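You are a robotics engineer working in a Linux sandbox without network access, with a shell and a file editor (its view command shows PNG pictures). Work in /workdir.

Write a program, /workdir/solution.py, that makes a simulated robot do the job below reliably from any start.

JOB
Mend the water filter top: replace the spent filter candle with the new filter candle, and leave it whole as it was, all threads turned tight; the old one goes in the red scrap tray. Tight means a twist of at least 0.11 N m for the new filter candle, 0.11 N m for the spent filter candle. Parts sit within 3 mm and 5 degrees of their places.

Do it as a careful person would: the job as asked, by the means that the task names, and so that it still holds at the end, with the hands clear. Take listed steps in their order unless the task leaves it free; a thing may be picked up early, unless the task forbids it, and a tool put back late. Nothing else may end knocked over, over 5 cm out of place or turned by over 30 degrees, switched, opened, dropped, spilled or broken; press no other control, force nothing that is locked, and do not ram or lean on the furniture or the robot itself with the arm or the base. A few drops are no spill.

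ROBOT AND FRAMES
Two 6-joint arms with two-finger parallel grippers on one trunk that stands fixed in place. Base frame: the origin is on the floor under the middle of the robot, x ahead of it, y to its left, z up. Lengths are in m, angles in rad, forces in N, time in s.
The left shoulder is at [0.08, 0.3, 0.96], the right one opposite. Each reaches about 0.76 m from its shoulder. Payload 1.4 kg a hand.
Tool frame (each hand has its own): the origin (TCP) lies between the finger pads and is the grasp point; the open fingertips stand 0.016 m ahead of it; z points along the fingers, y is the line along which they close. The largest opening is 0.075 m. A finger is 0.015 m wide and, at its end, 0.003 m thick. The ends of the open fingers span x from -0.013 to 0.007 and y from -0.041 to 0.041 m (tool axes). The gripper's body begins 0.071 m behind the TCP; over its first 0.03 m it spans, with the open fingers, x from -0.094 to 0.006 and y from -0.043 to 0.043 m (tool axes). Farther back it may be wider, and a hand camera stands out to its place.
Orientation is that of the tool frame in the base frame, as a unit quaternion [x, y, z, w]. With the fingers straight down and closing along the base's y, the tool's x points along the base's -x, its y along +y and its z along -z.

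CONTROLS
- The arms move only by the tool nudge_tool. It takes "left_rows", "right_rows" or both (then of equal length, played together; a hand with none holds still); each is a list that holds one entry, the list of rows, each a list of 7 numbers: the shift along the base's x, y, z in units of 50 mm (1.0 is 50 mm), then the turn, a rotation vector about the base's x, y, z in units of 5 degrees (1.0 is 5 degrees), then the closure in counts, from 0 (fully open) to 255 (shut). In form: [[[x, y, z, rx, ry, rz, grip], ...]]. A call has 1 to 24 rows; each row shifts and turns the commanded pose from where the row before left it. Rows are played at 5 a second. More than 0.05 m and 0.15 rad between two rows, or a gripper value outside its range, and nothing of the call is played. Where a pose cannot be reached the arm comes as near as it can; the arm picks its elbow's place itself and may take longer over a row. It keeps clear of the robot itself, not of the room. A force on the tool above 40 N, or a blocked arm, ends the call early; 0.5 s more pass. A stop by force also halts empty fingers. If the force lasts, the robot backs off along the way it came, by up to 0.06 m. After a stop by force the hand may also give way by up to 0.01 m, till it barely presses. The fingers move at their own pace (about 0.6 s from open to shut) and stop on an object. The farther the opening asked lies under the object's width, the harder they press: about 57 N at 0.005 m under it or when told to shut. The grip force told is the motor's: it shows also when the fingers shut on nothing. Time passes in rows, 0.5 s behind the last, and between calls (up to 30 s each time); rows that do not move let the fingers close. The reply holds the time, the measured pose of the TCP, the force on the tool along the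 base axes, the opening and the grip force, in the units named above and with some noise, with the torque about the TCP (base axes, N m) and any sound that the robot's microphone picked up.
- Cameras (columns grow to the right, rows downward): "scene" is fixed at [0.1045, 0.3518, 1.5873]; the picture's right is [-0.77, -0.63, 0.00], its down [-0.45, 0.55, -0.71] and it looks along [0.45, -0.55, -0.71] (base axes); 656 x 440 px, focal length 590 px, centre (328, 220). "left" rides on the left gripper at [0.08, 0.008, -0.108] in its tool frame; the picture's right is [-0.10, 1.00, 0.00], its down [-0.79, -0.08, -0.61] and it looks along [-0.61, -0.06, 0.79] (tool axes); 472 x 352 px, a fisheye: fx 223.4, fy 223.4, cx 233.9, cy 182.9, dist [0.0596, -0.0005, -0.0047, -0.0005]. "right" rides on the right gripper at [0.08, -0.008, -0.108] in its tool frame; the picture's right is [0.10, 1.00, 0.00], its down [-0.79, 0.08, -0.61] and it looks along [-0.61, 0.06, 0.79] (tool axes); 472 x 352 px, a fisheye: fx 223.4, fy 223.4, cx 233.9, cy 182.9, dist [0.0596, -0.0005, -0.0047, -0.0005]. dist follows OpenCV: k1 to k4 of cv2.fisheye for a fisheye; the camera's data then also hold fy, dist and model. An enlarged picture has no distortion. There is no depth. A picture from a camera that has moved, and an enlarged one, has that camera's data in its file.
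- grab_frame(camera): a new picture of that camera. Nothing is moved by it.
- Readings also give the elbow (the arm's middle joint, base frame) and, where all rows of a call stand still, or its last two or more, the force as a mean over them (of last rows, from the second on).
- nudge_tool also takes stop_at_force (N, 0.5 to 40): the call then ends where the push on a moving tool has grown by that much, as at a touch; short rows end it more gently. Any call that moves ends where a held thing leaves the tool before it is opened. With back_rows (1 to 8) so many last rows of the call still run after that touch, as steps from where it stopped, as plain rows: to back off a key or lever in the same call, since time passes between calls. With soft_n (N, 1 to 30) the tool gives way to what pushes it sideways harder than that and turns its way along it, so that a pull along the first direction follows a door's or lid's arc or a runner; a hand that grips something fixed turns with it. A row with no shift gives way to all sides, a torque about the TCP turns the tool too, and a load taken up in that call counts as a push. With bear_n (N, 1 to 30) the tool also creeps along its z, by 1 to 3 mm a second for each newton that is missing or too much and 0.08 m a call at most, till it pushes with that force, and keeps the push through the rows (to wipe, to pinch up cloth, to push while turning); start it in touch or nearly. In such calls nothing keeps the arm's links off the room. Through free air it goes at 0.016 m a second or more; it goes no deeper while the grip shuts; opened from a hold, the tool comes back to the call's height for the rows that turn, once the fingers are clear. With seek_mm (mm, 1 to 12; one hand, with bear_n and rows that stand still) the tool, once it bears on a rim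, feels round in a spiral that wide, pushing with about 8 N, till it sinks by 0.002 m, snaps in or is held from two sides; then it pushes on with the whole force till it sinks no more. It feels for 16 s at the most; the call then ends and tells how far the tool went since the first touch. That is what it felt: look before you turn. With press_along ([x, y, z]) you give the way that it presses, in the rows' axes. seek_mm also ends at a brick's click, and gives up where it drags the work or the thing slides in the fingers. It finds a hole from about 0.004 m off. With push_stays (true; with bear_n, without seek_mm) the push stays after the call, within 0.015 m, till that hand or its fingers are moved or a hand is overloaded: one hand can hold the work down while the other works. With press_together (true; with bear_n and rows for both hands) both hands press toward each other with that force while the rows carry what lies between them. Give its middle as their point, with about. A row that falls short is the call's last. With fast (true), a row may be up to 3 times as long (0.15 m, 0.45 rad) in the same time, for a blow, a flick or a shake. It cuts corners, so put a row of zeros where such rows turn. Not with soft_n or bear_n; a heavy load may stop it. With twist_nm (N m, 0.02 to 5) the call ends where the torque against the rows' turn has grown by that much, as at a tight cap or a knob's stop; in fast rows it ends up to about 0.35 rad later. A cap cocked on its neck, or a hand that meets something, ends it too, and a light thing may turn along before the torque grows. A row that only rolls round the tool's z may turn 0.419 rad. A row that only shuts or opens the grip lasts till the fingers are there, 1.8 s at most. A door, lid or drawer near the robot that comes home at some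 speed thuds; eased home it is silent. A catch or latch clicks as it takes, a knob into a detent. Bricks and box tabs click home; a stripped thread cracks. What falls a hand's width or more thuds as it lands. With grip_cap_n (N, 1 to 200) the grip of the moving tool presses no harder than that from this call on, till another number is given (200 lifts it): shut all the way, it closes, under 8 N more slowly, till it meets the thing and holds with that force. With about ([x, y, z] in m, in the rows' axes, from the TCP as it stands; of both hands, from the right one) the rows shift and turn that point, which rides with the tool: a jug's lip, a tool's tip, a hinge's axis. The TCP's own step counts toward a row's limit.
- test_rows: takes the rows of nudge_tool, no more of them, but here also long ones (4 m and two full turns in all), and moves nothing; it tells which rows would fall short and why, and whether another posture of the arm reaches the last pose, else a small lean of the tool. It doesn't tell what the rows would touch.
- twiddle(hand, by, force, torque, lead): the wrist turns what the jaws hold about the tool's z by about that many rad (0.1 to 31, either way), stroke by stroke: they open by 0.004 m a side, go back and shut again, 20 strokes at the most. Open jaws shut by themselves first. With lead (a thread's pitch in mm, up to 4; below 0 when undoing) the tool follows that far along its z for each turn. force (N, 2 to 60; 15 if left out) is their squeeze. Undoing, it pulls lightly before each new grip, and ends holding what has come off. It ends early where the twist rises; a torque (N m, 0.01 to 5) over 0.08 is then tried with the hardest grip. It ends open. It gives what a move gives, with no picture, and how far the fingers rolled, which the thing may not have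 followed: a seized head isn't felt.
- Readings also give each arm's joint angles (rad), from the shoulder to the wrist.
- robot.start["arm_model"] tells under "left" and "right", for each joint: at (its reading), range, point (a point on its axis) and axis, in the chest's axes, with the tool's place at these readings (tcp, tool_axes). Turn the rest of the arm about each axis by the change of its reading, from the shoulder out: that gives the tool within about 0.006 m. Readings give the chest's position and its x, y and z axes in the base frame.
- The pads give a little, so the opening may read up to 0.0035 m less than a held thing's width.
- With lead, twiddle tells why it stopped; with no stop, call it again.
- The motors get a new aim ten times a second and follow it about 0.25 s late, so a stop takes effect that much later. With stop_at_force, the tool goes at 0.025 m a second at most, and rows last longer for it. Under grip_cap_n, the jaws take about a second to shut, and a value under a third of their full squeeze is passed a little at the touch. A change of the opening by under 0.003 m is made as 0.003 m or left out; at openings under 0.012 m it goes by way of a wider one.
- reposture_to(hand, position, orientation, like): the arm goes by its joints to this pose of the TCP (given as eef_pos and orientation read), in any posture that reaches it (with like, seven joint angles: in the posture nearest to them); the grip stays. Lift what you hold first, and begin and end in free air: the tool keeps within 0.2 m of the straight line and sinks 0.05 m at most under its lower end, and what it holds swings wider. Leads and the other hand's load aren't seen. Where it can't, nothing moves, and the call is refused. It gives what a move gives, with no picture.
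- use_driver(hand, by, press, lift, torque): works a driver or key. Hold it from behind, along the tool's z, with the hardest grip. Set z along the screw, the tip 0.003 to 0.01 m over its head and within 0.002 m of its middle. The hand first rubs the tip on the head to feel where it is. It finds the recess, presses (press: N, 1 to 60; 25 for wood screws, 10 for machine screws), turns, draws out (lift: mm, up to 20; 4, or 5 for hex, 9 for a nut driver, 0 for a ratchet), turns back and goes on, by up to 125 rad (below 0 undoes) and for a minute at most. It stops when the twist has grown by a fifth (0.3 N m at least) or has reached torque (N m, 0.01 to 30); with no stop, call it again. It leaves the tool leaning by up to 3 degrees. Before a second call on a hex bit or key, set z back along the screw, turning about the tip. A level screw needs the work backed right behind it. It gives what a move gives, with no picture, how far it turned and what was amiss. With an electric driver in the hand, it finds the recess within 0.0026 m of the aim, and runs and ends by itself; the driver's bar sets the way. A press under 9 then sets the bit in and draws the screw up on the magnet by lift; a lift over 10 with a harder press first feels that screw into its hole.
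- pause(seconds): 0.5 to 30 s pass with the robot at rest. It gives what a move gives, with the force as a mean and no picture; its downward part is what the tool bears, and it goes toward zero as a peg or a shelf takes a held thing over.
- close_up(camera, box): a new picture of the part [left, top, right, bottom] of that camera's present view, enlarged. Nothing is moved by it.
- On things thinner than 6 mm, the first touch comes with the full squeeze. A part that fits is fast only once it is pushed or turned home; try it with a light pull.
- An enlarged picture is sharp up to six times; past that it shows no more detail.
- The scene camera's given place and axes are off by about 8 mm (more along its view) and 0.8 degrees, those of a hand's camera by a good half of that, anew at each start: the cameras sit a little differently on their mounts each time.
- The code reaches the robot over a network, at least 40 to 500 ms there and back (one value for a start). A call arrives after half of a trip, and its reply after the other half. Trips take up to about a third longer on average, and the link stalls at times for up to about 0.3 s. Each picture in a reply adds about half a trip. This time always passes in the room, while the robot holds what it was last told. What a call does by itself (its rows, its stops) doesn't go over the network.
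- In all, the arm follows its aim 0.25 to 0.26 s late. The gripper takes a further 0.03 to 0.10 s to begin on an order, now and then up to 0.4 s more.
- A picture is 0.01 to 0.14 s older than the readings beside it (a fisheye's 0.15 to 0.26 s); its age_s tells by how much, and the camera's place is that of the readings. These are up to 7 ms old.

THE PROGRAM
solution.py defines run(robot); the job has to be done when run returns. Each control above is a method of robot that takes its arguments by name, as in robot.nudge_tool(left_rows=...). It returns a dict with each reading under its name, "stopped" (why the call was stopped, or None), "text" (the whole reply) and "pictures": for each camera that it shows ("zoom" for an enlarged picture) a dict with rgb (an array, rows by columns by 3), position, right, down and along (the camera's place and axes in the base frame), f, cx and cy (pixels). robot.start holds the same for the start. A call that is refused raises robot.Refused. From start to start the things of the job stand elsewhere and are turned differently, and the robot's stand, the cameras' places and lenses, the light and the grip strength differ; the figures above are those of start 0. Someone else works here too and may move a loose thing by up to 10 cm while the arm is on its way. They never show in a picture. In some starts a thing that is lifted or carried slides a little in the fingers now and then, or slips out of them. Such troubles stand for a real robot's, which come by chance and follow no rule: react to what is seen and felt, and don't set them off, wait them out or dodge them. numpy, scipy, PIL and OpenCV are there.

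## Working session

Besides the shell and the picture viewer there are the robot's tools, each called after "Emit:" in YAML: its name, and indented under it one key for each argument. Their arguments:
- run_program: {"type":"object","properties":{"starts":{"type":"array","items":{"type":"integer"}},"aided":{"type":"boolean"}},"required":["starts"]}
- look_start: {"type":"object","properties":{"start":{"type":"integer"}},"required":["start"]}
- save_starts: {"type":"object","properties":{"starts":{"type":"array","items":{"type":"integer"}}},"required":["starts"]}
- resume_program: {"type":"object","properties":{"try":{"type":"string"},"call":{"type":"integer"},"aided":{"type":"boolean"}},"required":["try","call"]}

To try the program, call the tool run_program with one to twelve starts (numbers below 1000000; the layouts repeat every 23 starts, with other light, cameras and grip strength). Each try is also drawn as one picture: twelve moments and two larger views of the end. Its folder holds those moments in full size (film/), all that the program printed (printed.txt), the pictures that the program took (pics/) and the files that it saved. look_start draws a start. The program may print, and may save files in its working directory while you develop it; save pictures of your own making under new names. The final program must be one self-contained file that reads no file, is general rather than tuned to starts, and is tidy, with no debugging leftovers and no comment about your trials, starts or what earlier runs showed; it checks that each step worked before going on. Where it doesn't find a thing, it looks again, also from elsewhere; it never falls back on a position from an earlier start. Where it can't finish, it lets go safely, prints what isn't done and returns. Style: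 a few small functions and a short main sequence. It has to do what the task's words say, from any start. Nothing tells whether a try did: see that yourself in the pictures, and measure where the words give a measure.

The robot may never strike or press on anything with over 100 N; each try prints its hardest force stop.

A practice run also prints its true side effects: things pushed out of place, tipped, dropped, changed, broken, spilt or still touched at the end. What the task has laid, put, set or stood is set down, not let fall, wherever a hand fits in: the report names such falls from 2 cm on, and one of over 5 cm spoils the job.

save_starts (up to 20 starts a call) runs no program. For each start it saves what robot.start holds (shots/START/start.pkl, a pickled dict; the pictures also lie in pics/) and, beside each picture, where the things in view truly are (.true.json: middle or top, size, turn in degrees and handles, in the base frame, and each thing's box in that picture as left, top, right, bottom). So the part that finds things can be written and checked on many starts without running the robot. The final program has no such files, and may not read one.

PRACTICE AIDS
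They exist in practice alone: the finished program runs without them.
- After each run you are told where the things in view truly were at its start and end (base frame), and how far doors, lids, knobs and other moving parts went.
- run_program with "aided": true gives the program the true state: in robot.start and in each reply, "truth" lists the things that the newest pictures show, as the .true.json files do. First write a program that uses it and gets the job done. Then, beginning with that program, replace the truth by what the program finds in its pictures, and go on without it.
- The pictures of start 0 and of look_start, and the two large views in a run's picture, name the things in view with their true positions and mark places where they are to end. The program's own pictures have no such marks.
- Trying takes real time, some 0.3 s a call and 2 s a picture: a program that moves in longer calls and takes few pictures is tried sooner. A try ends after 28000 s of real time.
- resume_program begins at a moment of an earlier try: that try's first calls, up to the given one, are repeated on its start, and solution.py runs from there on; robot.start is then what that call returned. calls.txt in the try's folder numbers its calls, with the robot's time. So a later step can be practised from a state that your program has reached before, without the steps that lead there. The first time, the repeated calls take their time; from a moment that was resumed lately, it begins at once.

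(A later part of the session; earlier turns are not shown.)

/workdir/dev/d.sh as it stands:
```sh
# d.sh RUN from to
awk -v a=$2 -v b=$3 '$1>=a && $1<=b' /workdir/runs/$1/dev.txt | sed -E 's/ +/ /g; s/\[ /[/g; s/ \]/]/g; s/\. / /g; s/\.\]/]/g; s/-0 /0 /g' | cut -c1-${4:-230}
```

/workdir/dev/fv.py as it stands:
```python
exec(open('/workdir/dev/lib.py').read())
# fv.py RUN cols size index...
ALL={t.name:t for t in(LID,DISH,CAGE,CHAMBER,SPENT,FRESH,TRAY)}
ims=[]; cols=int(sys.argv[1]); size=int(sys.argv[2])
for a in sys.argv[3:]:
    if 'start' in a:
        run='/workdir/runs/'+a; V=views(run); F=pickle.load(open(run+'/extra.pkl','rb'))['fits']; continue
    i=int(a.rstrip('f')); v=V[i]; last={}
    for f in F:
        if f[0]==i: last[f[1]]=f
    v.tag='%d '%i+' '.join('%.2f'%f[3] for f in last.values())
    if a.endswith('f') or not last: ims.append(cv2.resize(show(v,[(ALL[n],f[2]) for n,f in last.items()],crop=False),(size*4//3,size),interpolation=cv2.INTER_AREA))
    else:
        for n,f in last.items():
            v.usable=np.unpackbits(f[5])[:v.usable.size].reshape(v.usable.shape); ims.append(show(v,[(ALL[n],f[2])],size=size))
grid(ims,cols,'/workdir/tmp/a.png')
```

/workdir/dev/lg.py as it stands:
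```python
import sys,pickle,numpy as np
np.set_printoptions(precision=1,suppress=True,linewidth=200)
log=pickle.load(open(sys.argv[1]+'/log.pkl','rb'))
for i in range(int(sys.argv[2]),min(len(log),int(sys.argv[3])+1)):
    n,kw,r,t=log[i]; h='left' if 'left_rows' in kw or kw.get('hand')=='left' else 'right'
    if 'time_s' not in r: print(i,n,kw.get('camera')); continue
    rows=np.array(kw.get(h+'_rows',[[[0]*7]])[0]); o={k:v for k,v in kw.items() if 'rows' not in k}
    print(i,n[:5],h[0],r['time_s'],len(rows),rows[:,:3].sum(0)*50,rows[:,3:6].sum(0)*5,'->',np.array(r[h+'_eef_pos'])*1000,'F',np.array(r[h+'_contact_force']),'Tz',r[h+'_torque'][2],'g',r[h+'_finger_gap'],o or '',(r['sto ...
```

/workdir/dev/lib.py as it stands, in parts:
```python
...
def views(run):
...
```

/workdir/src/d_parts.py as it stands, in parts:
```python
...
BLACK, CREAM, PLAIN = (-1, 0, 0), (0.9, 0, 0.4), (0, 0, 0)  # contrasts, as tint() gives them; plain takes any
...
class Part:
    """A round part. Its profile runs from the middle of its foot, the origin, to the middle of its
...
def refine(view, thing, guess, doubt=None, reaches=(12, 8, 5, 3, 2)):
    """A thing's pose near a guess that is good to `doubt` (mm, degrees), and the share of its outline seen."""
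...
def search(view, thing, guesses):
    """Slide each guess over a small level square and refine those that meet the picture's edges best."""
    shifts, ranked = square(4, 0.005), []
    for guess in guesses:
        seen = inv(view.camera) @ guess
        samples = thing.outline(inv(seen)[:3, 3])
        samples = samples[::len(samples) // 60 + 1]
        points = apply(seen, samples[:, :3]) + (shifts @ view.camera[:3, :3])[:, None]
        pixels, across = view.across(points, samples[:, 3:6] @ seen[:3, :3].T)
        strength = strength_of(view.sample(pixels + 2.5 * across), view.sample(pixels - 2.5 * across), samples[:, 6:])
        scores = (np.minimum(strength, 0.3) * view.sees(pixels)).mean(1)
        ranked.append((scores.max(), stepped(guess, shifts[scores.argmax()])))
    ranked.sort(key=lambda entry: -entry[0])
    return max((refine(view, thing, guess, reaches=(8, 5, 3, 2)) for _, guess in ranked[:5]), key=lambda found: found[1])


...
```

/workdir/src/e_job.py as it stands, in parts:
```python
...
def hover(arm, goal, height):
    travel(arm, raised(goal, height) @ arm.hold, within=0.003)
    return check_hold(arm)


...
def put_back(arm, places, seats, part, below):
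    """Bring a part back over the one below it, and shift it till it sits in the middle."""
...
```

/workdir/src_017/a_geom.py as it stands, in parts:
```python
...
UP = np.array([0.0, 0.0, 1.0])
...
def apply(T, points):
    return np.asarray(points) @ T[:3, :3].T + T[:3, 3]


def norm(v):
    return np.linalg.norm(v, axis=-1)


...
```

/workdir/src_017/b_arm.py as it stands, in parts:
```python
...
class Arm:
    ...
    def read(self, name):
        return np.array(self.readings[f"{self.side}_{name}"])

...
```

View /workdir/runs/018_start101/film.png

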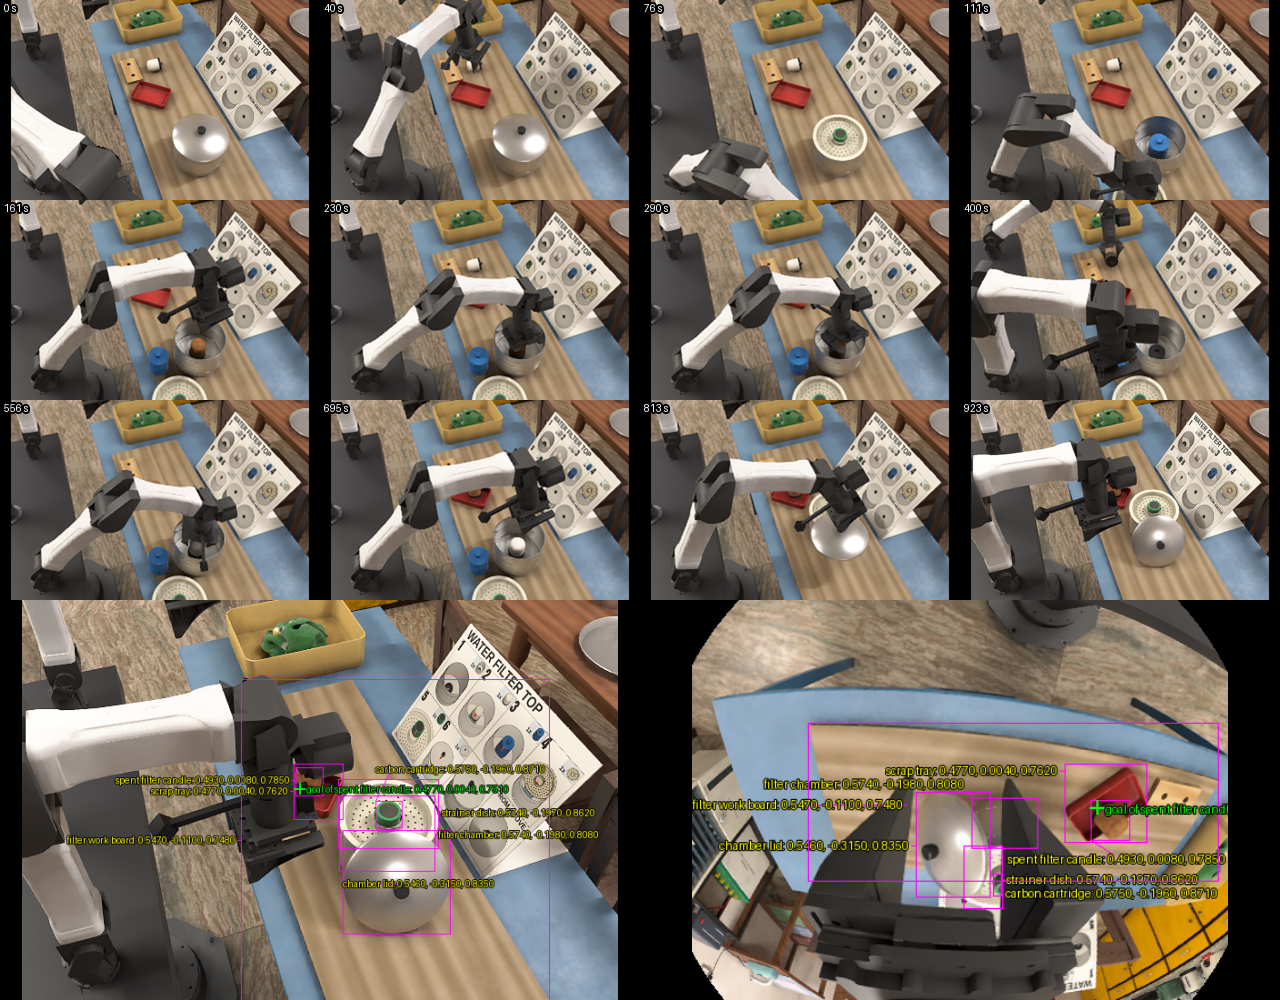

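```bash
cd /workdir && python3 dev/lg.py runs/018_start101 452 462; python3 - <<'E'
import pickle,numpy as np
np.set_printoptions(precision=1,suppress=True,linewidth=200)
L=pickle.load(open('/workdir/runs/018_start101/log.pkl','rb'))
for i in range(454,462):
    n,kw,rep,t=L[i]
    print(i,[(x['name'][:9],x.get('centre'),x.get('tilt')) for x in rep.get('truth') or [] if x['name'] in('chamber lid','filter chamber')])
    if i in(458,459):
        r=np.array(kw['right_rows'][0]); print(np.cumsum(r[:,:6]*[50,50,50,5,5,5],0)); print(rep['text'][:900])
E
```

```text
452 pause r 795.8 1 [0 0 0] [0 0 0] -> [ 400.8 -651.8  825.7] F [ 0.2 -0.4  1.4] Tz 0.02 g 0.0508 {'seconds': 0.5} 
453 grab_frame right
454 nudge r 797.9 4 [ -3.6  -6.4 -38.9] [-0.4  0.3 -1.8] -> [ 399.5 -656.8  789.6] F [ 1.  -0.9  0.1] Tz 0.01 g 0.0508  
455 nudge r 799.2 3 [8.3 0.5 2.7] [-0.2 -0.8  1.4] -> [ 401.5 -653.6  787. ] F [-2.3  0.5  0.1] Tz -0.01 g 0.0508  
456 nudge r 800.6 3 [-2.8 -1.2 -0.2] [-0.3  0.8 -0.4] -> [ 401.2 -654.7  786.9] F [-1.1  2.1  1. ] Tz 0.05 g 0.0508  
457 nudge r 802.6 1 [0. 0. 0.] [-0.  0.  0.] -> [ 401.7 -656.4  788.6] F [-3.   0.1  0.6] Tz -0.01 g 0.0252 {'grip_cap_n': 30} 
458 nudge r 807.5 20 [143.3 354.4 169.9] [ 0.2 -0.2 46. ] -> [ 538.3 -316.5  952.3] F [-2.8 -1.1 -1.8] Tz -0.04 g 0.0248  
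459 nudge r 808.9 3 [3.5 8.3 2.8] [ 1.8 -0.5  0.6] -> [ 539.2 -315.4  953.2] F [-0.7 -3.6 -0.6] Tz -0.04 g 0.0248  
460 nudge r 810.3 3 [ 3.8  7.7 14.3] [ 1.5 -2.5  1. ] -> [ 541.3 -304.3  954.2] F [-0.9 -3.1 -1. ] Tz 0.01 g 0.0248  
461 pause r 811.6 1 [0 0 0] [0 0 0] -> [ 541.3 -304.3  954.4] F [ 0.3 -2.6 -2.3] Tz -0.01 g 0.0248 {'seconds': 0.5} 
462 grab_frame right
454 [('chamber l', [0.406, -0.654, 0.76], 0), ('filter ch', [0.545, -0.306, 0.808], 0)]
455 [('chamber l', [0.406, -0.654, 0.76], 0), ('filter ch', [0.545, -0.306, 0.808], 0)]
456 [('chamber l', [0.406, -0.654, 0.76], 0), ('filter ch', [0.545, -0.306, 0.808], 0)]
457 [('chamber l', [0.406, -0.654, 0.76], 0), ('filter ch', [0.545, -0.306, 0.808], 0)]
458 [('chamber l', [0.54, -0.321, 0.916], 3), ('filter ch', [0.57, -0.218, 0.808], 0)]
[[  4.4  -1.6  10.9  -0.5  -1.4   0.4]
 [  4.3  -1.6  27.6  -0.5  -1.4   0.4]
 [  4.3  -1.5  61.   -0.5  -1.4   0.4]
 [  4.2  -1.4 100.   -0.5  -1.4   0.4]
 [  4.1  -1.3 138.9  -0.5  -1.4   0.4]
 [  3.9  -1.1 177.7  -0.5  -1.4   0.4]
 [  2.7   0.1 173.   -0.2  -1.1   0.4]
 [ 20.2  44.1 173.5  -0.2  -1.1   6.1]
 [ 37.7  88.2 173.9  -0.2  -1.1  11.8]
 [ 38.   88.5 173.9   0.1  -1.3  11.4]
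 [ 55.4 132.8 174.2   0.1  -1.3  17.1]
 [ 54.4 131.  174.3  -0.5  -1.   16.7]
 [ 72.  175.3 174.6  -0.4  -1.   22.4]
 [ 73.8 174.5 169.8  -0.1  -0.2  22.4]
 [ 91.4 219.  170.   -0.1  -0.2  28.1]
 [108.8 263.6 170.1  -0.1  -0.2  33.8]
 [126.1 308.2 170.1  -0.1  -0.2  39.5]
 [126.3 309.8 170.    0.2  -0.2  40.3]
 [143.3 354.4 169.9   0.2  -0.2  46. ]
 [143.3 354.4 169.9   0.2  -0.2  46. ]]
time_s: 807.5
left_eef_pos: [0.3092, 0.2948, 1.0216]
left_orientation: [-0.03, 0.999, -0.015, 0.016]
left_contact_force: [0.8, 0.8, -0.4]
left_torque: [-0.03, 0.0, -0.01]
left_finger_gap: 0.0634
left_grasp_force: 0.2
left_joint angles: [-0.009, 0.061, 0.0, 1.592, 1.456, 1.541, 0.052]
left_elbow: [0.096, 0.2999, 1.2241]
right_eef_pos: [0.5383, -0.3165, 0.9523]
right_orientation: [-0.016, 0.965, -0.035, 0.259]
right_contact_force: [-2.8, -1.1, -1.8]
right_torque: [-0.08, -0.05, -0.04]
right_finger_gap: 0.0248
right_grasp_force: 27.4
right_joint angles: [-0.01, 0.489, 0.0, 1.367, 0.759, 1.623, -0.059]
right_elbow: [0.2039, -0.301, 1.193]
right joints allow a turn about the tool's z of: [2.094, -1.92]
chest position: [0.0001, 0.0001, 0.9601]
chest axes: [[1.0, 0.0, 0.0], [0.0, 1.0, 0.0001], [0.0, -0.0001, 1.0]]
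459 [('chamber l', [0.541, -0.32, 0.917], 3), ('filter ch', [0.57, -0.217, 0.808], 0)]
[[ 3.5  8.3  2.8  1.8 -0.5  0.6]
 [ 3.5  8.3  2.8  1.8 -0.5  0.6]
 [ 3.5  8.3  2.8  1.8 -0.5  0.6]]
time_s: 808.9
left_eef_pos: [0.3092, 0.2948, 1.0216]
left_orientation: [-0.03, 0.999, -0.015, 0.016]
left_contact_force: [0.0, 0.2, 0.3]
left_mean force: [0.33, 0.06, -0.07]
left_torque: [0.02, 0.0, -0.03]
left_finger_gap: 0.0634
left_grasp_force: 0.2
left_joint angles: [-0.009, 0.061, 0.0, 1.592, 1.456, 1.541, 0.052]
left_elbow: [0.096, 0.2999, 1.2241]
right_eef_pos: [0.5392, -0.3154, 0.9532]
right_orientation: [-0.018, 0.966, -0.032, 0.255]
right_contact_force: [-0.7, -3.6, -0.6]
right_mean force: [-1.79, -3.21, -0.5]
right_torque: [-0.11, 0.05, -0.04]
right_finger_gap: 0.0248
right_grasp_force: 27.3
right_joint angles: [-0.01, 0.501, 0.0, 1.342, 0.78, 1.62, -0.059]
right_elbow: [0.2069, -0.3008, 1.1922]
right joints allow a turn about the tool's z of: [2.094, -2.094]
chest position: [0.0001, -0.0, 0.9601]
chest axes: [[1.0, 0.0, 0.0], [0.0, 1.0, 0.0001], [0.0, -0.0001, 1.0]]
460 [('chamber l', [0.543, -0.308, 0.918], 1), ('filter ch', [0.571, -0.206, 0.808], 0)]
461 [('chamber l', [0.543, -0.308, 0.918], 1), ('filter ch', [0.571, -0.206, 0.808], 0)]
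```

```bash
cd /workdir && cp -r src src_018 && python3 - <<'E'
import re,glob,numpy as np,collections
S=collections.defaultdict(list)
for f in glob.glob('runs/01[78]_start*/dev.txt'):
    if '018_start101' in f: continue
    last={}
    for l in open(f):
        m=re.match(r'(\d+) \d+ (\S+) SEE (.*?) (\d\.\d\d) \[',l)
        if m: last[m.group(1),m.group(3)]=(m.group(2).split('.')[-1],float(m.group(4)))
    for (i,n),(k,s) in last.items(): S[n,k].append(s)
for k in sorted(S): v=np.sort(S[k]); print(k,len(v),v[:5],np.median(v))
E
python3 - <<'E'
import re,glob,numpy as np,collections
# true height of the carried part's middle at the hover, against the plan
S=collections.defaultdict(list)
for f in glob.glob('/workdir/runs/01[78]_start*/dev.txt'):
    for l in open(f):
        m=re.match(r'(\d+) \d+ put_back.hover.check_hold SEE (.*?) (\d\.\d\d) \[.*?T\[(.*?)\] y\S+ t(\d+)',l)
        if m: S[m.group(2)].append((float(m.group(4).split()[2]),int(m.group(5))))
for k in S: print(k,sorted(S[k]))
E
```

```text
('candle ', 'check_hold') 45 [0.66 0.71 0.71 0.73 0.73] 0.81
('candle ', 'find') 89 [0.78 0.8  0.81 0.82 0.83] 0.88
('candle ', 'pick') 45 [0.69 0.7  0.7  0.7  0.7 ] 0.8
('candle ', 'set_down') 23 [0.7  0.76 0.78 0.8  0.8 ] 0.84
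('chamber', 'comes_off') 43 [0.25 0.26 0.28 0.28 0.28] 0.39
('chamber', 'find') 22 [0.59 0.61 0.64 0.66 0.67] 0.725
('chamber', 'line_up') 22 [0.57 0.59 0.59 0.6  0.61] 0.655
('lid', 'check_hold') 47 [0.51 0.55 0.59 0.61 0.65] 0.8
('lid', 'find') 121 [0.78 0.83 0.83 0.83 0.83] 0.9
('lid', 'pick') 75 [0.82 0.83 0.84 0.85 0.85] 0.92
('lid', 'set_down') 24 [0.96 0.96 0.97 0.97 0.98] 0.99
('new can', 'check_hold') 44 [0.5  0.56 0.57 0.58 0.58] 0.67
('new can', 'find') 88 [0.62 0.63 0.63 0.63 0.64] 0.755
('new can', 'pick') 88 [0.42 0.43 0.44 0.46 0.48] 0.69
('new can', 'set_down') 7 [0.75 0.78 0.79 0.82 0.82] 0.82
('scrap t', 'find') 63 [0.72 0.76 0.82 0.82 0.85] 0.91
('scrap t', 'line_up') 23 [0.66 0.78 0.78 0.81 0.82] 0.92
('spent c', 'check_hold') 23 [0.68 0.69 0.69 0.69 0.69] 0.71
('spent c', 'find') 31 [0.37 0.41 0.41 0.41 0.42] 0.76
('spent c', 'pick') 23 [0.65 0.66 0.67 0.67 0.67] 0.72
('spent c', 'set_down') 23 [0.35 0.49 0.53 0.53 0.54] 0.63
('straine', 'check_hold') 45 [0.54 0.57 0.59 0.6  0.6 ] 0.66
('straine', 'find') 101 [0.73 0.76 0.76 0.77 0.78] 0.84
('straine', 'pick') 55 [0.64 0.66 0.66 0.66 0.67] 0.72
('straine', 'set_down') 23 [0.64 0.67 0.68 0.68 0.68] 0.71
candle  [(142.0, 1), (142.0, 1), (142.0, 1), (143.0, 1), (143.0, 1), (143.0, 1), (143.0, 1), (144.0, 1), (144.0, 1), (144.0, 1), (144.0, 1), (144.0, 1), (145.0, 1), (145.0, 1), (146.0, 0), (146.0, 1), (146.0, 1), (147.0, 1), (148.0, 0), (148.0, 1), (148.0, 1), (149.0, 0), (150.0, 1)]
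straine [(149.0, 1), (150.0, 1), (150.0, 1), (151.0, 1), (152.0, 0), (152.0, 0), (152.0, 1), (152.0, 1), (152.0, 1), (152.0, 1), (152.0, 1), (153.0, 1), (153.0, 1), (153.0, 1), (153.0, 1), (153.0, 1), (153.0, 1), (154.0, 0), (154.0, 1), (154.0, 1), (154.0, 1), (154.0, 1), (155.0, 0)]
lid [(171.0, 1), (175.0, 1), (176.0, 1), (177.0, 1), (178.0, 0), (178.0, 1), (178.0, 1), (178.0, 1), (178.0, 1), (179.0, 0), (179.0, 1), (180.0, 0), (180.0, 1), (180.0, 1), (180.0, 1), (181.0, 0), (181.0, 1), (181.0, 1), (181.0, 1), (181.0, 1), (182.0, 1), (182.0, 1), (183.0, 1), (187.0, 1)]
```

```bash
cd /workdir && python3 - <<'E'
import re,glob,numpy as np,collections
S=collections.defaultdict(list)
for f in glob.glob('runs/01[78]_start*/dev.txt'):
    last={}
    for l in open(f):
        m=re.match(r'(\d+) \d+ (\S+) SEE (new can|spent c) (\d\.\d\d) \[',l)
        if m and ('018' in f or m.group(3)=='new can'): last[m.group(1),m.group(3)]=(m.group(2),float(m.group(4)))
    for (i,n),(k,s) in last.items(): S[n,k].append((s,f[5:8]+'_'+f.split('start')[1][:-8]+':'+i))
for k in sorted(S): v=sorted(S[k]); print(k,len(v),v[:3],v[len(v)//2][0])
E
head -5 runs/018_start92/calls.txt | cut -c1-200
```

```text
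('new can', 'put_back.follow_chamber.find') 23 [(0.63, '017_70:376'), (0.64, '018_92:358'), (0.66, '017_71:388')] 0.72
('new can', 'start_thread.hand_over.check_hold') 23 [(0.59, '018_101:251'), (0.63, '018_99:210'), (0.64, '018_94:261')] 0.68
('new can', 'start_thread.hand_over.fetch.find') 31 [(0.72, '017_72:209'), (0.75, '018_95:202'), (0.79, '018_98:211')] 0.9
('new can', 'start_thread.hand_over.fetch.find.find') 16 [(0.77, '018_95:206'), (0.79, '017_72:213'), (0.79, '018_98:215')] 0.89
('new can', 'start_thread.hand_over.fetch.pick') 31 [(0.68, '018_101:241'), (0.69, '018_92:220'), (0.7, '018_103:212')] 0.73
('new can', 'start_thread.hand_over.fetch.set_down') 8 [(0.75, '018_94:237'), (0.78, '017_71:238'), (0.79, '017_78:229')] 0.82
('new can', 'start_thread.hand_over.pick') 38 [(0.53, '017_71:265'), (0.56, '017_71:269'), (0.58, '018_94:266')] 0.67
('new can', 'start_thread.line_up.hover.check_hold') 24 [(0.5, '017_71:283'), (0.56, '017_78:268'), (0.57, '017_70:268')] 0.66
('new can', 'tighten.take.find') 23 [(0.62, '017_70:287'), (0.63, '017_76:265'), (0.63, '018_94:301')] 0.68
('new can', 'tighten.take.pick') 23 [(0.42, '017_74:266'), (0.43, '017_72:280'), (0.44, '018_102:262')] 0.64
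('spent c', 'scrap.line_up.hover.check_hold') 12 [(0.67, '018_101:182'), (0.68, '018_102:174'), (0.69, '018_103:174')] 0.71
('spent c', 'scrap.set_down') 12 [(0.72, '018_94:192'), (0.72, '018_98:189'), (0.73, '018_103:182')] 0.8
('spent c', 'unscrew.take_out.find') 12 [(0.72, '018_100:101'), (0.72, '018_92:102'), (0.73, '018_102:100')] 0.75
('spent c', 'unscrew.take_out.pick') 12 [(0.65, '018_100:106'), (0.67, '018_103:107'), (0.67, '018_93:102')] 0.69
1 2.0 s nudge_tool
2 3.6 s nudge_tool
3 5.0 s pause
4 5.6 s grab_frame
5 7.3 s pause
```

```bash
cd /workdir && python3 dev/fv.py 4 320 017_start74 266 017_start72 280 018_start102 262 017_start70 287 376 017_start76 265 018_start94 301 017_start71 283; for r in 017_start74:262:270 017_start72:276:284 018_start102:258:266; do IFS=: read a b c <<< $r; bash dev/d.sh $a $b $c 170; done
```

```text
262 434 tighten.take.find SEE new can 0.68 [-5.1 -198.5 57.3] tilt [-0.2 -0.1] T[-3 -199 53] y24 t0 T[-3 -199 61] y-89 t0
266 438 tighten.take.pick SEE new can 0.42 [-8.1 -199.6 58.1] tilt [0.4 -0.4] T[-3 -199 53] y24 t0 T[-3 -199 61] y-89 t0
276 411 tighten.take.find SEE new can 0.67 [4 -196.1 54.6] tilt [0.2 -0.3] T[4 -197 53] y14 t0 T[4 -197 61] y-90 t0
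278 414 tighten.take.pick.travel MOVE short [-1.4 2.5 -1.1] [0.3 -0.2 0] room 0.65 at [0.7 -197.9 120.9] miss [-1.4 2.5 -1.1] e [0.1 -0.4 1.1 -0.7 -0.3 0.2] F [0.6 -0.7 0
280 415 tighten.take.pick SEE new can 0.43 [-1.4 -196.8 59.4] tilt [0.5 -0.5] T[4 -197 53] y14 t0 T[4 -197 61] y-90 t0
258 486 tighten.take.find SEE new can 0.68 [-3.5 -197.2 56.6] tilt [-0.1 0.1] T[-2 -200 53] y26 t0 T[-2 -200 61] y-89 t0
262 492 tighten.take.pick SEE new can 0.44 [-8.5 -197 58.3] tilt [0.8 0] T[-2 -200 53] y26 t0 T[-2 -200 61] y-89 t0
265 498 tighten.take.pick GRIP at [-13.5 -197.3 87.4] miss [-0.1 -0.2 -3.9] e [0 0.8 -0.5 0.3 0 -0.1] F [1.8 -0.8 0.2] Tz 0.04 g49.2 off [0.1 0 3.9]
266 502 tighten.twist PUSH 5 at [-5.7 -190.3 85.5] miss [-3.7 -2.2 -3.3] e [-0.3 0.5 -0.1 0.8 -0.4 0.6] F [-1.3 0.2 5.9] Tz 0.06 g49.2
```

View /workdir/tmp/a.png

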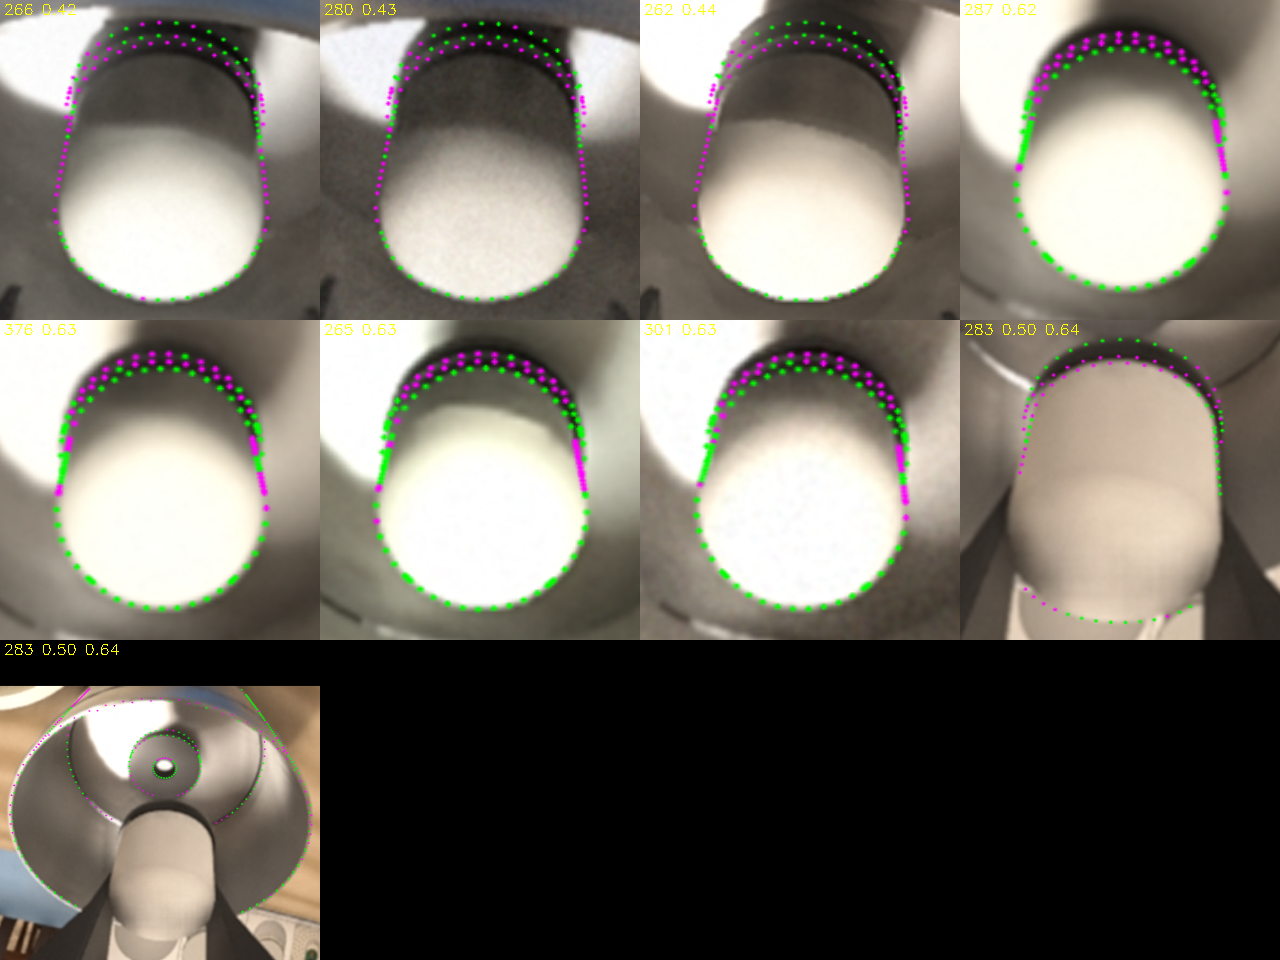

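```bash
cd /workdir && cat > tmp/fc.py <<'E'
exec(open('/workdir/dev/lib.py').read())
from multiprocessing import Pool
np.set_printoptions(precision=1)
def cand(r=26.4,top=69.1,f=28.5,col=PLAIN,z1=9.3,z2=16.7):
    k=r/26.4; d=top-69.1
    return Part('c',[(0, 0, BLACK), (5.8, 0, BLACK), (5.8, z1, BLACK), (f, z1, BLACK), (f, z2, BLACK),
       (r, z2, col), (r, 56.5+d, col), (23.2*k, 64+d, col), (12*k, 67.9+d, col), (0, top)])
VAR=eval(sys.argv[1]); NAME=sys.argv[2] if len(sys.argv)>2 else 'new candle'
def f(run):
    V=views(run); F=pickle.load(open(run+'/extra.pkl','rb'))['fits']
    L=pickle.load(open(run+'/log.pkl','rb')); B=np.array([t for e in L[:30] for t in e[2].get('truth') or [] if t['name']=='filter work board'][0]['centre'])
    out={}; ref=None; last={}
    for x in F: last[x[0],x[1]]=x
    for i,name,T,sh,g,us,tr in last.values():
        tag=V[i].tag.split()[1].split('.')
        t=(np.array(tr['centre'])-B+[0,0,.001])*1000 if tr else 0
        if name=='lid' and ref is None: ref=apply(T,.0249*UP)*1000-t
        if name!=NAME: continue
        k='pick' if 'pick' in tag else 'hold' if 'check_hold' in tag else 'down' if 'set_down' in tag else 'find'
        key=(tag[0],'fetch' if 'fetch' in tag else 'ho' if 'hand_over' in tag else '',k)
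        if key in out: continue
        r=[]
        if key[1]=='fetch' and k=='find': g=T
        for P in VAR:
            A,q=search(V[i],P,[g]) if k in('find','pick') else refine(V[i],P,g,(3,1,4,.7,.7,.1) if k=='hold' else (5,5,4,3,3,.1))
            r.append(np.r_[apply(A,.0345*UP)*1000-t-(ref if key[1]=='' else 0),q*100])
        out[key]=np.array(r)
    return out
R=Pool(2).map(f,sorted(glob.glob('/workdir/runs/01[78]_start*')))
for key in R[0]:
    D=np.array([r[key] for r in R if key in r]); print(key,len(D))
    for k in range(D.shape[1]): print('   ',k,D[:,k].mean(0),D[:,k].std(0)[:3],np.sort(D[:,k,3])[:3])
E
time python3 tmp/fc.py "[cand(),cand(25.8),cand(25.3),cand(25.8,68.3),cand(25.3,68.3)]"
```

```text
('start_thread', 'fetch', 'find') 23
    0 [-0.6  0.1 -0.3 86.8] [1.  1.6 2. ] [72.7 75.3 79.2]
    1 [-1.3  0.5  2.  84.8] [1.  1.7 2. ] [71.5 74.8 78.7]
    2 [-1.7  0.6  3.  78.1] [1.  1.7 2.1] [66.7 70.4 72.5]
    3 [-1.9  0.8  3.7 84.7] [1.1 1.8 2. ] [71.5 73.8 74.8]
    4 [-2.4  1.   5.2 80.3] [1.1 1.9 2.1] [68.  69.9 73.4]
('start_thread', 'fetch', 'pick') 23
    0 [-2.6  0.3 -0.2 76.4] [1.8 2.  1.5] [68.7 69.8 69.8]
    1 [-3.1  0.4  1.2 71.4] [1.4 2.1 1.7] [62.8 62.8 64.2]
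    2 [-3.6  0.5  2.3 64.3] [1.4 2.3 2. ] [54.8 57.5 58.3]
    3 [-3.4  0.5  1.8 71.5] [1.3 2.3 1.6] [60.8 64.2 64.2]
    4 [-3.9  0.6  2.9 64.6] [1.5 2.7 1.8] [56.8 59.6 59.7]
('start_thread', 'ho', 'hold') 23
    0 [-1.4 -4.9  5.5 68.5] [2.6 2.  1.2] [58.9 63.5 63.6]
    1 [-1.5 -4.2  5.5 69.9] [2.6 2.  1.2] [61.1 61.9 62.4]
    2 [-1.7 -3.5  5.5 67.2] [2.6 2.  1.2] [58.9 60.  63.6]
    3 [-1.6 -3.9  5.5 69.1] [2.6 2.  1.2] [58.8 60.6 64.6]
    4 [-1.7 -3.3  5.5 66.8] [2.6 2.  1.2] [57.7 60.6 63.5]
('start_thread', 'ho', 'pick') 23
    0 [-6.   1.8  3.8 66.9] [3.1 3.5 1. ] [52.6 57.9 62.3]
    1 [-8.1 -0.3  5.1 58.2] [2.9 3.4 1. ] [49.1 50.9 51.8]
    2 [-10.2  -2.2   6.2  54.9] [2.9 3.4 1. ] [45.1 48.7 49.6]
    3 [-8.4 -1.   5.8 57.7] [2.8 3.4 1.1] [47.4 49.1 50.9]
    4 [-10.3  -2.9   6.8  53.7] [2.9 3.3 1. ] [47.8 49.6 50.4]
('start_thread', '', 'hold') 23
    0 [-1.6 -1.4  1.9 64. ] [1.1 1.2 0.7] [50.  55.6 56.5]
    1 [-2.  -1.   2.5 49.5] [1.2 1.2 0.6] [42.2 44.  44.7]
    2 [-1.7 -0.6  2.8 43.6] [1.1 1.3 0.7] [37.1 38.9 39.6]
    3 [-2.5 -1.2  3.5 49. ] [1.2 1.1 0.7] [40.9 42.2 44.1]
    4 [-2.1 -0.7  3.8 43.7] [1.2 1.2 0.7] [37.1 38.9 39.8]
('tighten', '', 'find') 23
    0 [-1.6 -0.3  1.8 68.2] [0.9 0.5 1.1] [62.3 63.2 63.2]
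    1 [-3.6 -0.5  5.5 65.7] [0.6 0.5 1.1] [58.6 60.5 61.2]
    2 [-5.2 -0.7  8.6 66. ] [0.7 0.5 1.2] [57.4 60.  61.5]
    3 [-3.8 -0.6  6.4 65.8] [0.6 0.5 1.1] [58.6 60.3 61.2]
    4 [-5.4 -0.8  9.5 65.2] [0.8 0.5 1.2] [57.4 59.8 60. ]
('tighten', '', 'pick') 23
    0 [-2.3 -0.9  1.6 62. ] [2.5 1.  1.8] [42.1 43.  43.9]
    1 [-3.2 -0.9  2.9 67.8] [1.6 1.  0.9] [55.3 57.9 58.8]
    2 [-5.2 -1.   4.9 61.9] [1.8 0.9 0.8] [54.9 55.8 56.6]
    3 [-3.3 -0.9  3.7 68.2] [1.5 1.  0.6] [61.4 62.3 64.9]
    4 [-4.9 -1.   5.5 64.6] [1.5 1.  0.6] [58.4 59.3 60.2]
('put_back', '', 'find') 23
    0 [-2.  -0.4  1.7 71. ] [0.8 0.4 0.8] [63.2 64.  66.4]
    1 [-3.8 -0.6  5.4 69.1] [0.6 0.5 0.9] [64.  64.7 65.5]
    2 [-5.2 -0.7  8.3 68.2] [0.7 0.6 1. ] [64.1 64.3 65.2]
    3 [-3.9 -0.6  6.2 68.6] [0.7 0.5 0.9] [63.2 64.7 64.9]
    4 [-5.4 -0.8  9.2 67.9] [0.8 0.6 1. ] [63.5 64.1 64.1]
real	0m46.880s
user	1m26.310s
sys	0m1.864s
```

```bash
cd /workdir && python3 - <<'E'
def sub(f,a,b):
    s=open(f).read(); assert s.count(a)==1,(f,a,s.count(a)); open(f,'w').write(s.replace(a,b))
sub('src/d_parts.py','''    ranked.sort(key=lambda entry: -entry[0])
    return max((refine(view, thing, guess, reaches=(8, 5, 3, 2)) for _, guess in ranked[:5]), key=lambda found: found[1])
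''','''    best = [guess for _, guess in sorted(ranked, key=lambda entry: -entry[0])[:5]]
    found = [refine(view, thing, guess, reaches=(8, 5, 3, 2)) for guess in best]
    return max(found + [refine(view, thing, guesses[0], reaches=(5, 3, 2))], key=lambda entry: entry[1])
''')
E
python3 tmp/fc.py "[cand(),cand(26.1),cand(26.4,68.3),cand(26.4,z1=8.3,z2=15.7)]"
```

```text
('start_thread', 'fetch', 'find') 23
    0 [-0.6  0.1 -0.3 87. ] [1.  1.6 2. ] [72.7 76.7 79.2]
    1 [-1.   0.3  0.9 86.4] [1.  1.6 1.9] [70.7 76.7 79.7]
    2 [-1.1  0.4  0.9 86.3] [1.1 1.6 2. ] [70.7 76.  76.4]
    3 [-0.2 -0.1 -1.6 87.2] [1.  1.5 1.8] [71.8 74.5 80.4]
('start_thread', 'fetch', 'pick') 23
    0 [-2.6  0.3 -0.2 76.7] [1.8 2.  1.5] [68.7 69.8 69.8]
    1 [-2.9  0.4  0.5 75.3] [1.6 2.  1.6] [66.  66.4 68.7]
    2 [-2.8  0.3  0.2 76.1] [1.6 2.  1.5] [68.7 69.1 69.8]
    3 [-2.4  0.3 -0.8 75.3] [1.9 1.9 1.7] [66.9 67.3 67.3]
('start_thread', 'ho', 'hold') 23
    0 [-1.4 -4.9  5.5 68.5] [2.6 2.  1.2] [58.9 63.5 63.6]
    1 [-1.5 -4.6  5.5 69.7] [2.6 2.  1.2] [60.2 63.1 64. ]
    2 [-1.4 -4.7  5.5 68.7] [2.6 2.  1.2] [60.4 60.6 63.6]
    3 [-1.3 -6.   6.2 67.5] [2.6 2.  1.2] [58.2 62.5 62.6]
('start_thread', 'ho', 'pick') 23
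    0 [-6.   1.8  3.8 67.1] [3.  3.5 1. ] [52.6 57.9 62.3]
    1 [-7.   0.8  4.5 63.3] [2.9 3.4 1. ] [47.4 52.6 54.4]
    2 [-6.2  1.2  4.5 67.1] [3.  3.5 1. ] [55.3 57.9 61.4]
    3 [-5.7  1.9  3.8 66.3] [3.  3.5 1. ] [53.5 55.3 59.6]
('start_thread', '', 'hold') 23
    0 [-1.6 -1.4  1.9 64. ] [1.1 1.2 0.7] [50.  55.6 56.5]
    1 [-2.1 -1.3  2.3 57.9] [1.1 1.1 0.7] [47.2 48.4 51.1]
    2 [-2.1 -1.5  2.9 64. ] [1.1 1.1 0.7] [52.2 52.2 56.8]
    3 [-0.7 -1.2  1.6 62.8] [1.  1.3 0.7] [51.1 55.6 55.9]
('tighten', '', 'find') 23
    0 [-1.5 -0.3  1.7 68.9] [0.9 0.5 1.1] [62.3 64.  64.7]
    1 [-2.6 -0.4  3.6 67.6] [0.6 0.5 1. ] [62.9 62.9 63.2]
    2 [-1.6 -0.3  2.5 69.7] [0.9 0.5 1.1] [61.4 63.8 64. ]
    3 [-1.5 -0.3  1.7 67.8] [0.7 0.5 1.1] [59.6 62.1 64. ]
('tighten', '', 'pick') 23
    0 [-1.1 -0.8  0.7 66.6] [1.7 1.1 0.5] [58.8 61.4 63.2]
    1 [-1.9 -0.8  1.7 68.6] [1.6 1.  0.6] [63.2 64.  64. ]
    2 [-1.2 -0.8  1.6 66. ] [1.8 1.1 0.6] [60.5 61.4 62.3]
    3 [-0.9 -0.7  0.7 66.1] [1.8 1.1 1. ] [50.  60.5 62.3]
('put_back', '', 'find') 23
    0 [-1.9 -0.4  1.7 71.9] [0.8 0.4 0.9] [63.2 66.4 67.2]
    1 [-2.9 -0.5  3.5 69.6] [0.7 0.4 0.9] [63.8 66.4 67.8]
    2 [-2.  -0.4  2.5 72.8] [0.9 0.4 0.9] [64.  65.5 66.4]
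    3 [-1.9 -0.4  1.7 70.8] [0.9 0.4 1. ] [62.3 65.5 68.1]
```

```bash
cd /workdir && python3 - <<'E'
import re,glob,numpy as np,collections
S=collections.defaultdict(list); num=lambda s:np.array(s.split(),float)
for f in glob.glob('runs/01[2578]_start*/dev.txt'):
    for l in open(f):
        m=re.match(r'(\d+) \d+ (\S+) SEE (.*?) (\d\.\d\d) \[(.*?)\].*?T\[(.*?)\]',l)
        if m and m.group(2).endswith('find'):
            e=np.linalg.norm((num(m.group(5))-num(m.group(6)))[:2])
            if e>13: S[m.group(3)].append((float(m.group(4)),int(e),f[5:8]+'_'+f.split('start')[1][:-8]+':'+m.group(1)))
for k in S: print(k,len(S[k]),sorted(S[k])[::-1][:8])
E
```

```text
scrap t 75 [(0.95, 15, '012_33:17'), (0.93, 17, '015_48:26'), (0.93, 13, '015_56:157'), (0.91, 14, '012_30:164'), (0.91, 13, '017_71:26'), (0.91, 13, '015_57:166'), (0.9, 17, '015_53:163'), (0.9, 16, '018_99:166')]
new can 55 [(0.48, 56, '015_55:387'), (0.46, 131, '015_52:365'), (0.46, 61, '015_52:393'), (0.45, 384, '012_30:265'), (0.45, 147, '015_52:377'), (0.43, 385, '012_30:285'), (0.43, 62, '015_55:419'), (0.43, 56, '015_46:351')]
candle  152 [(0.73, 43, '015_47:622'), (0.67, 49, '015_53:541'), (0.62, 114, '015_52:612'), (0.59, 129, '015_52:654'), (0.57, 100, '015_52:696'), (0.57, 94, '015_54:572'), (0.57, 91, '015_54:481'), (0.55, 93, '015_54:527')]
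lid 47 [(0.67, 123, '018_101:485'), (0.65, 611, '012_29:119'), (0.61, 644, '012_29:123'), (0.61, 130, '018_101:477'), (0.57, 639, '012_29:93'), (0.56, 480, '012_29:77'), (0.55, 652, '012_29:81'), (0.55, 589, '012_29:115')]
straine 1 [(0.21, 101, '018_101:500')]
spent c 48 [(0.6, 160, '012_25:250'), (0.58, 169, '012_25:266'), (0.52, 195, '012_25:293'), (0.52, 195, '012_25:293'), (0.51, 190, '012_25:254'), (0.51, 190, '012_25:254'), (0.51, 186, '012_25:258'), (0.5, 202, '012_25:297')]
```

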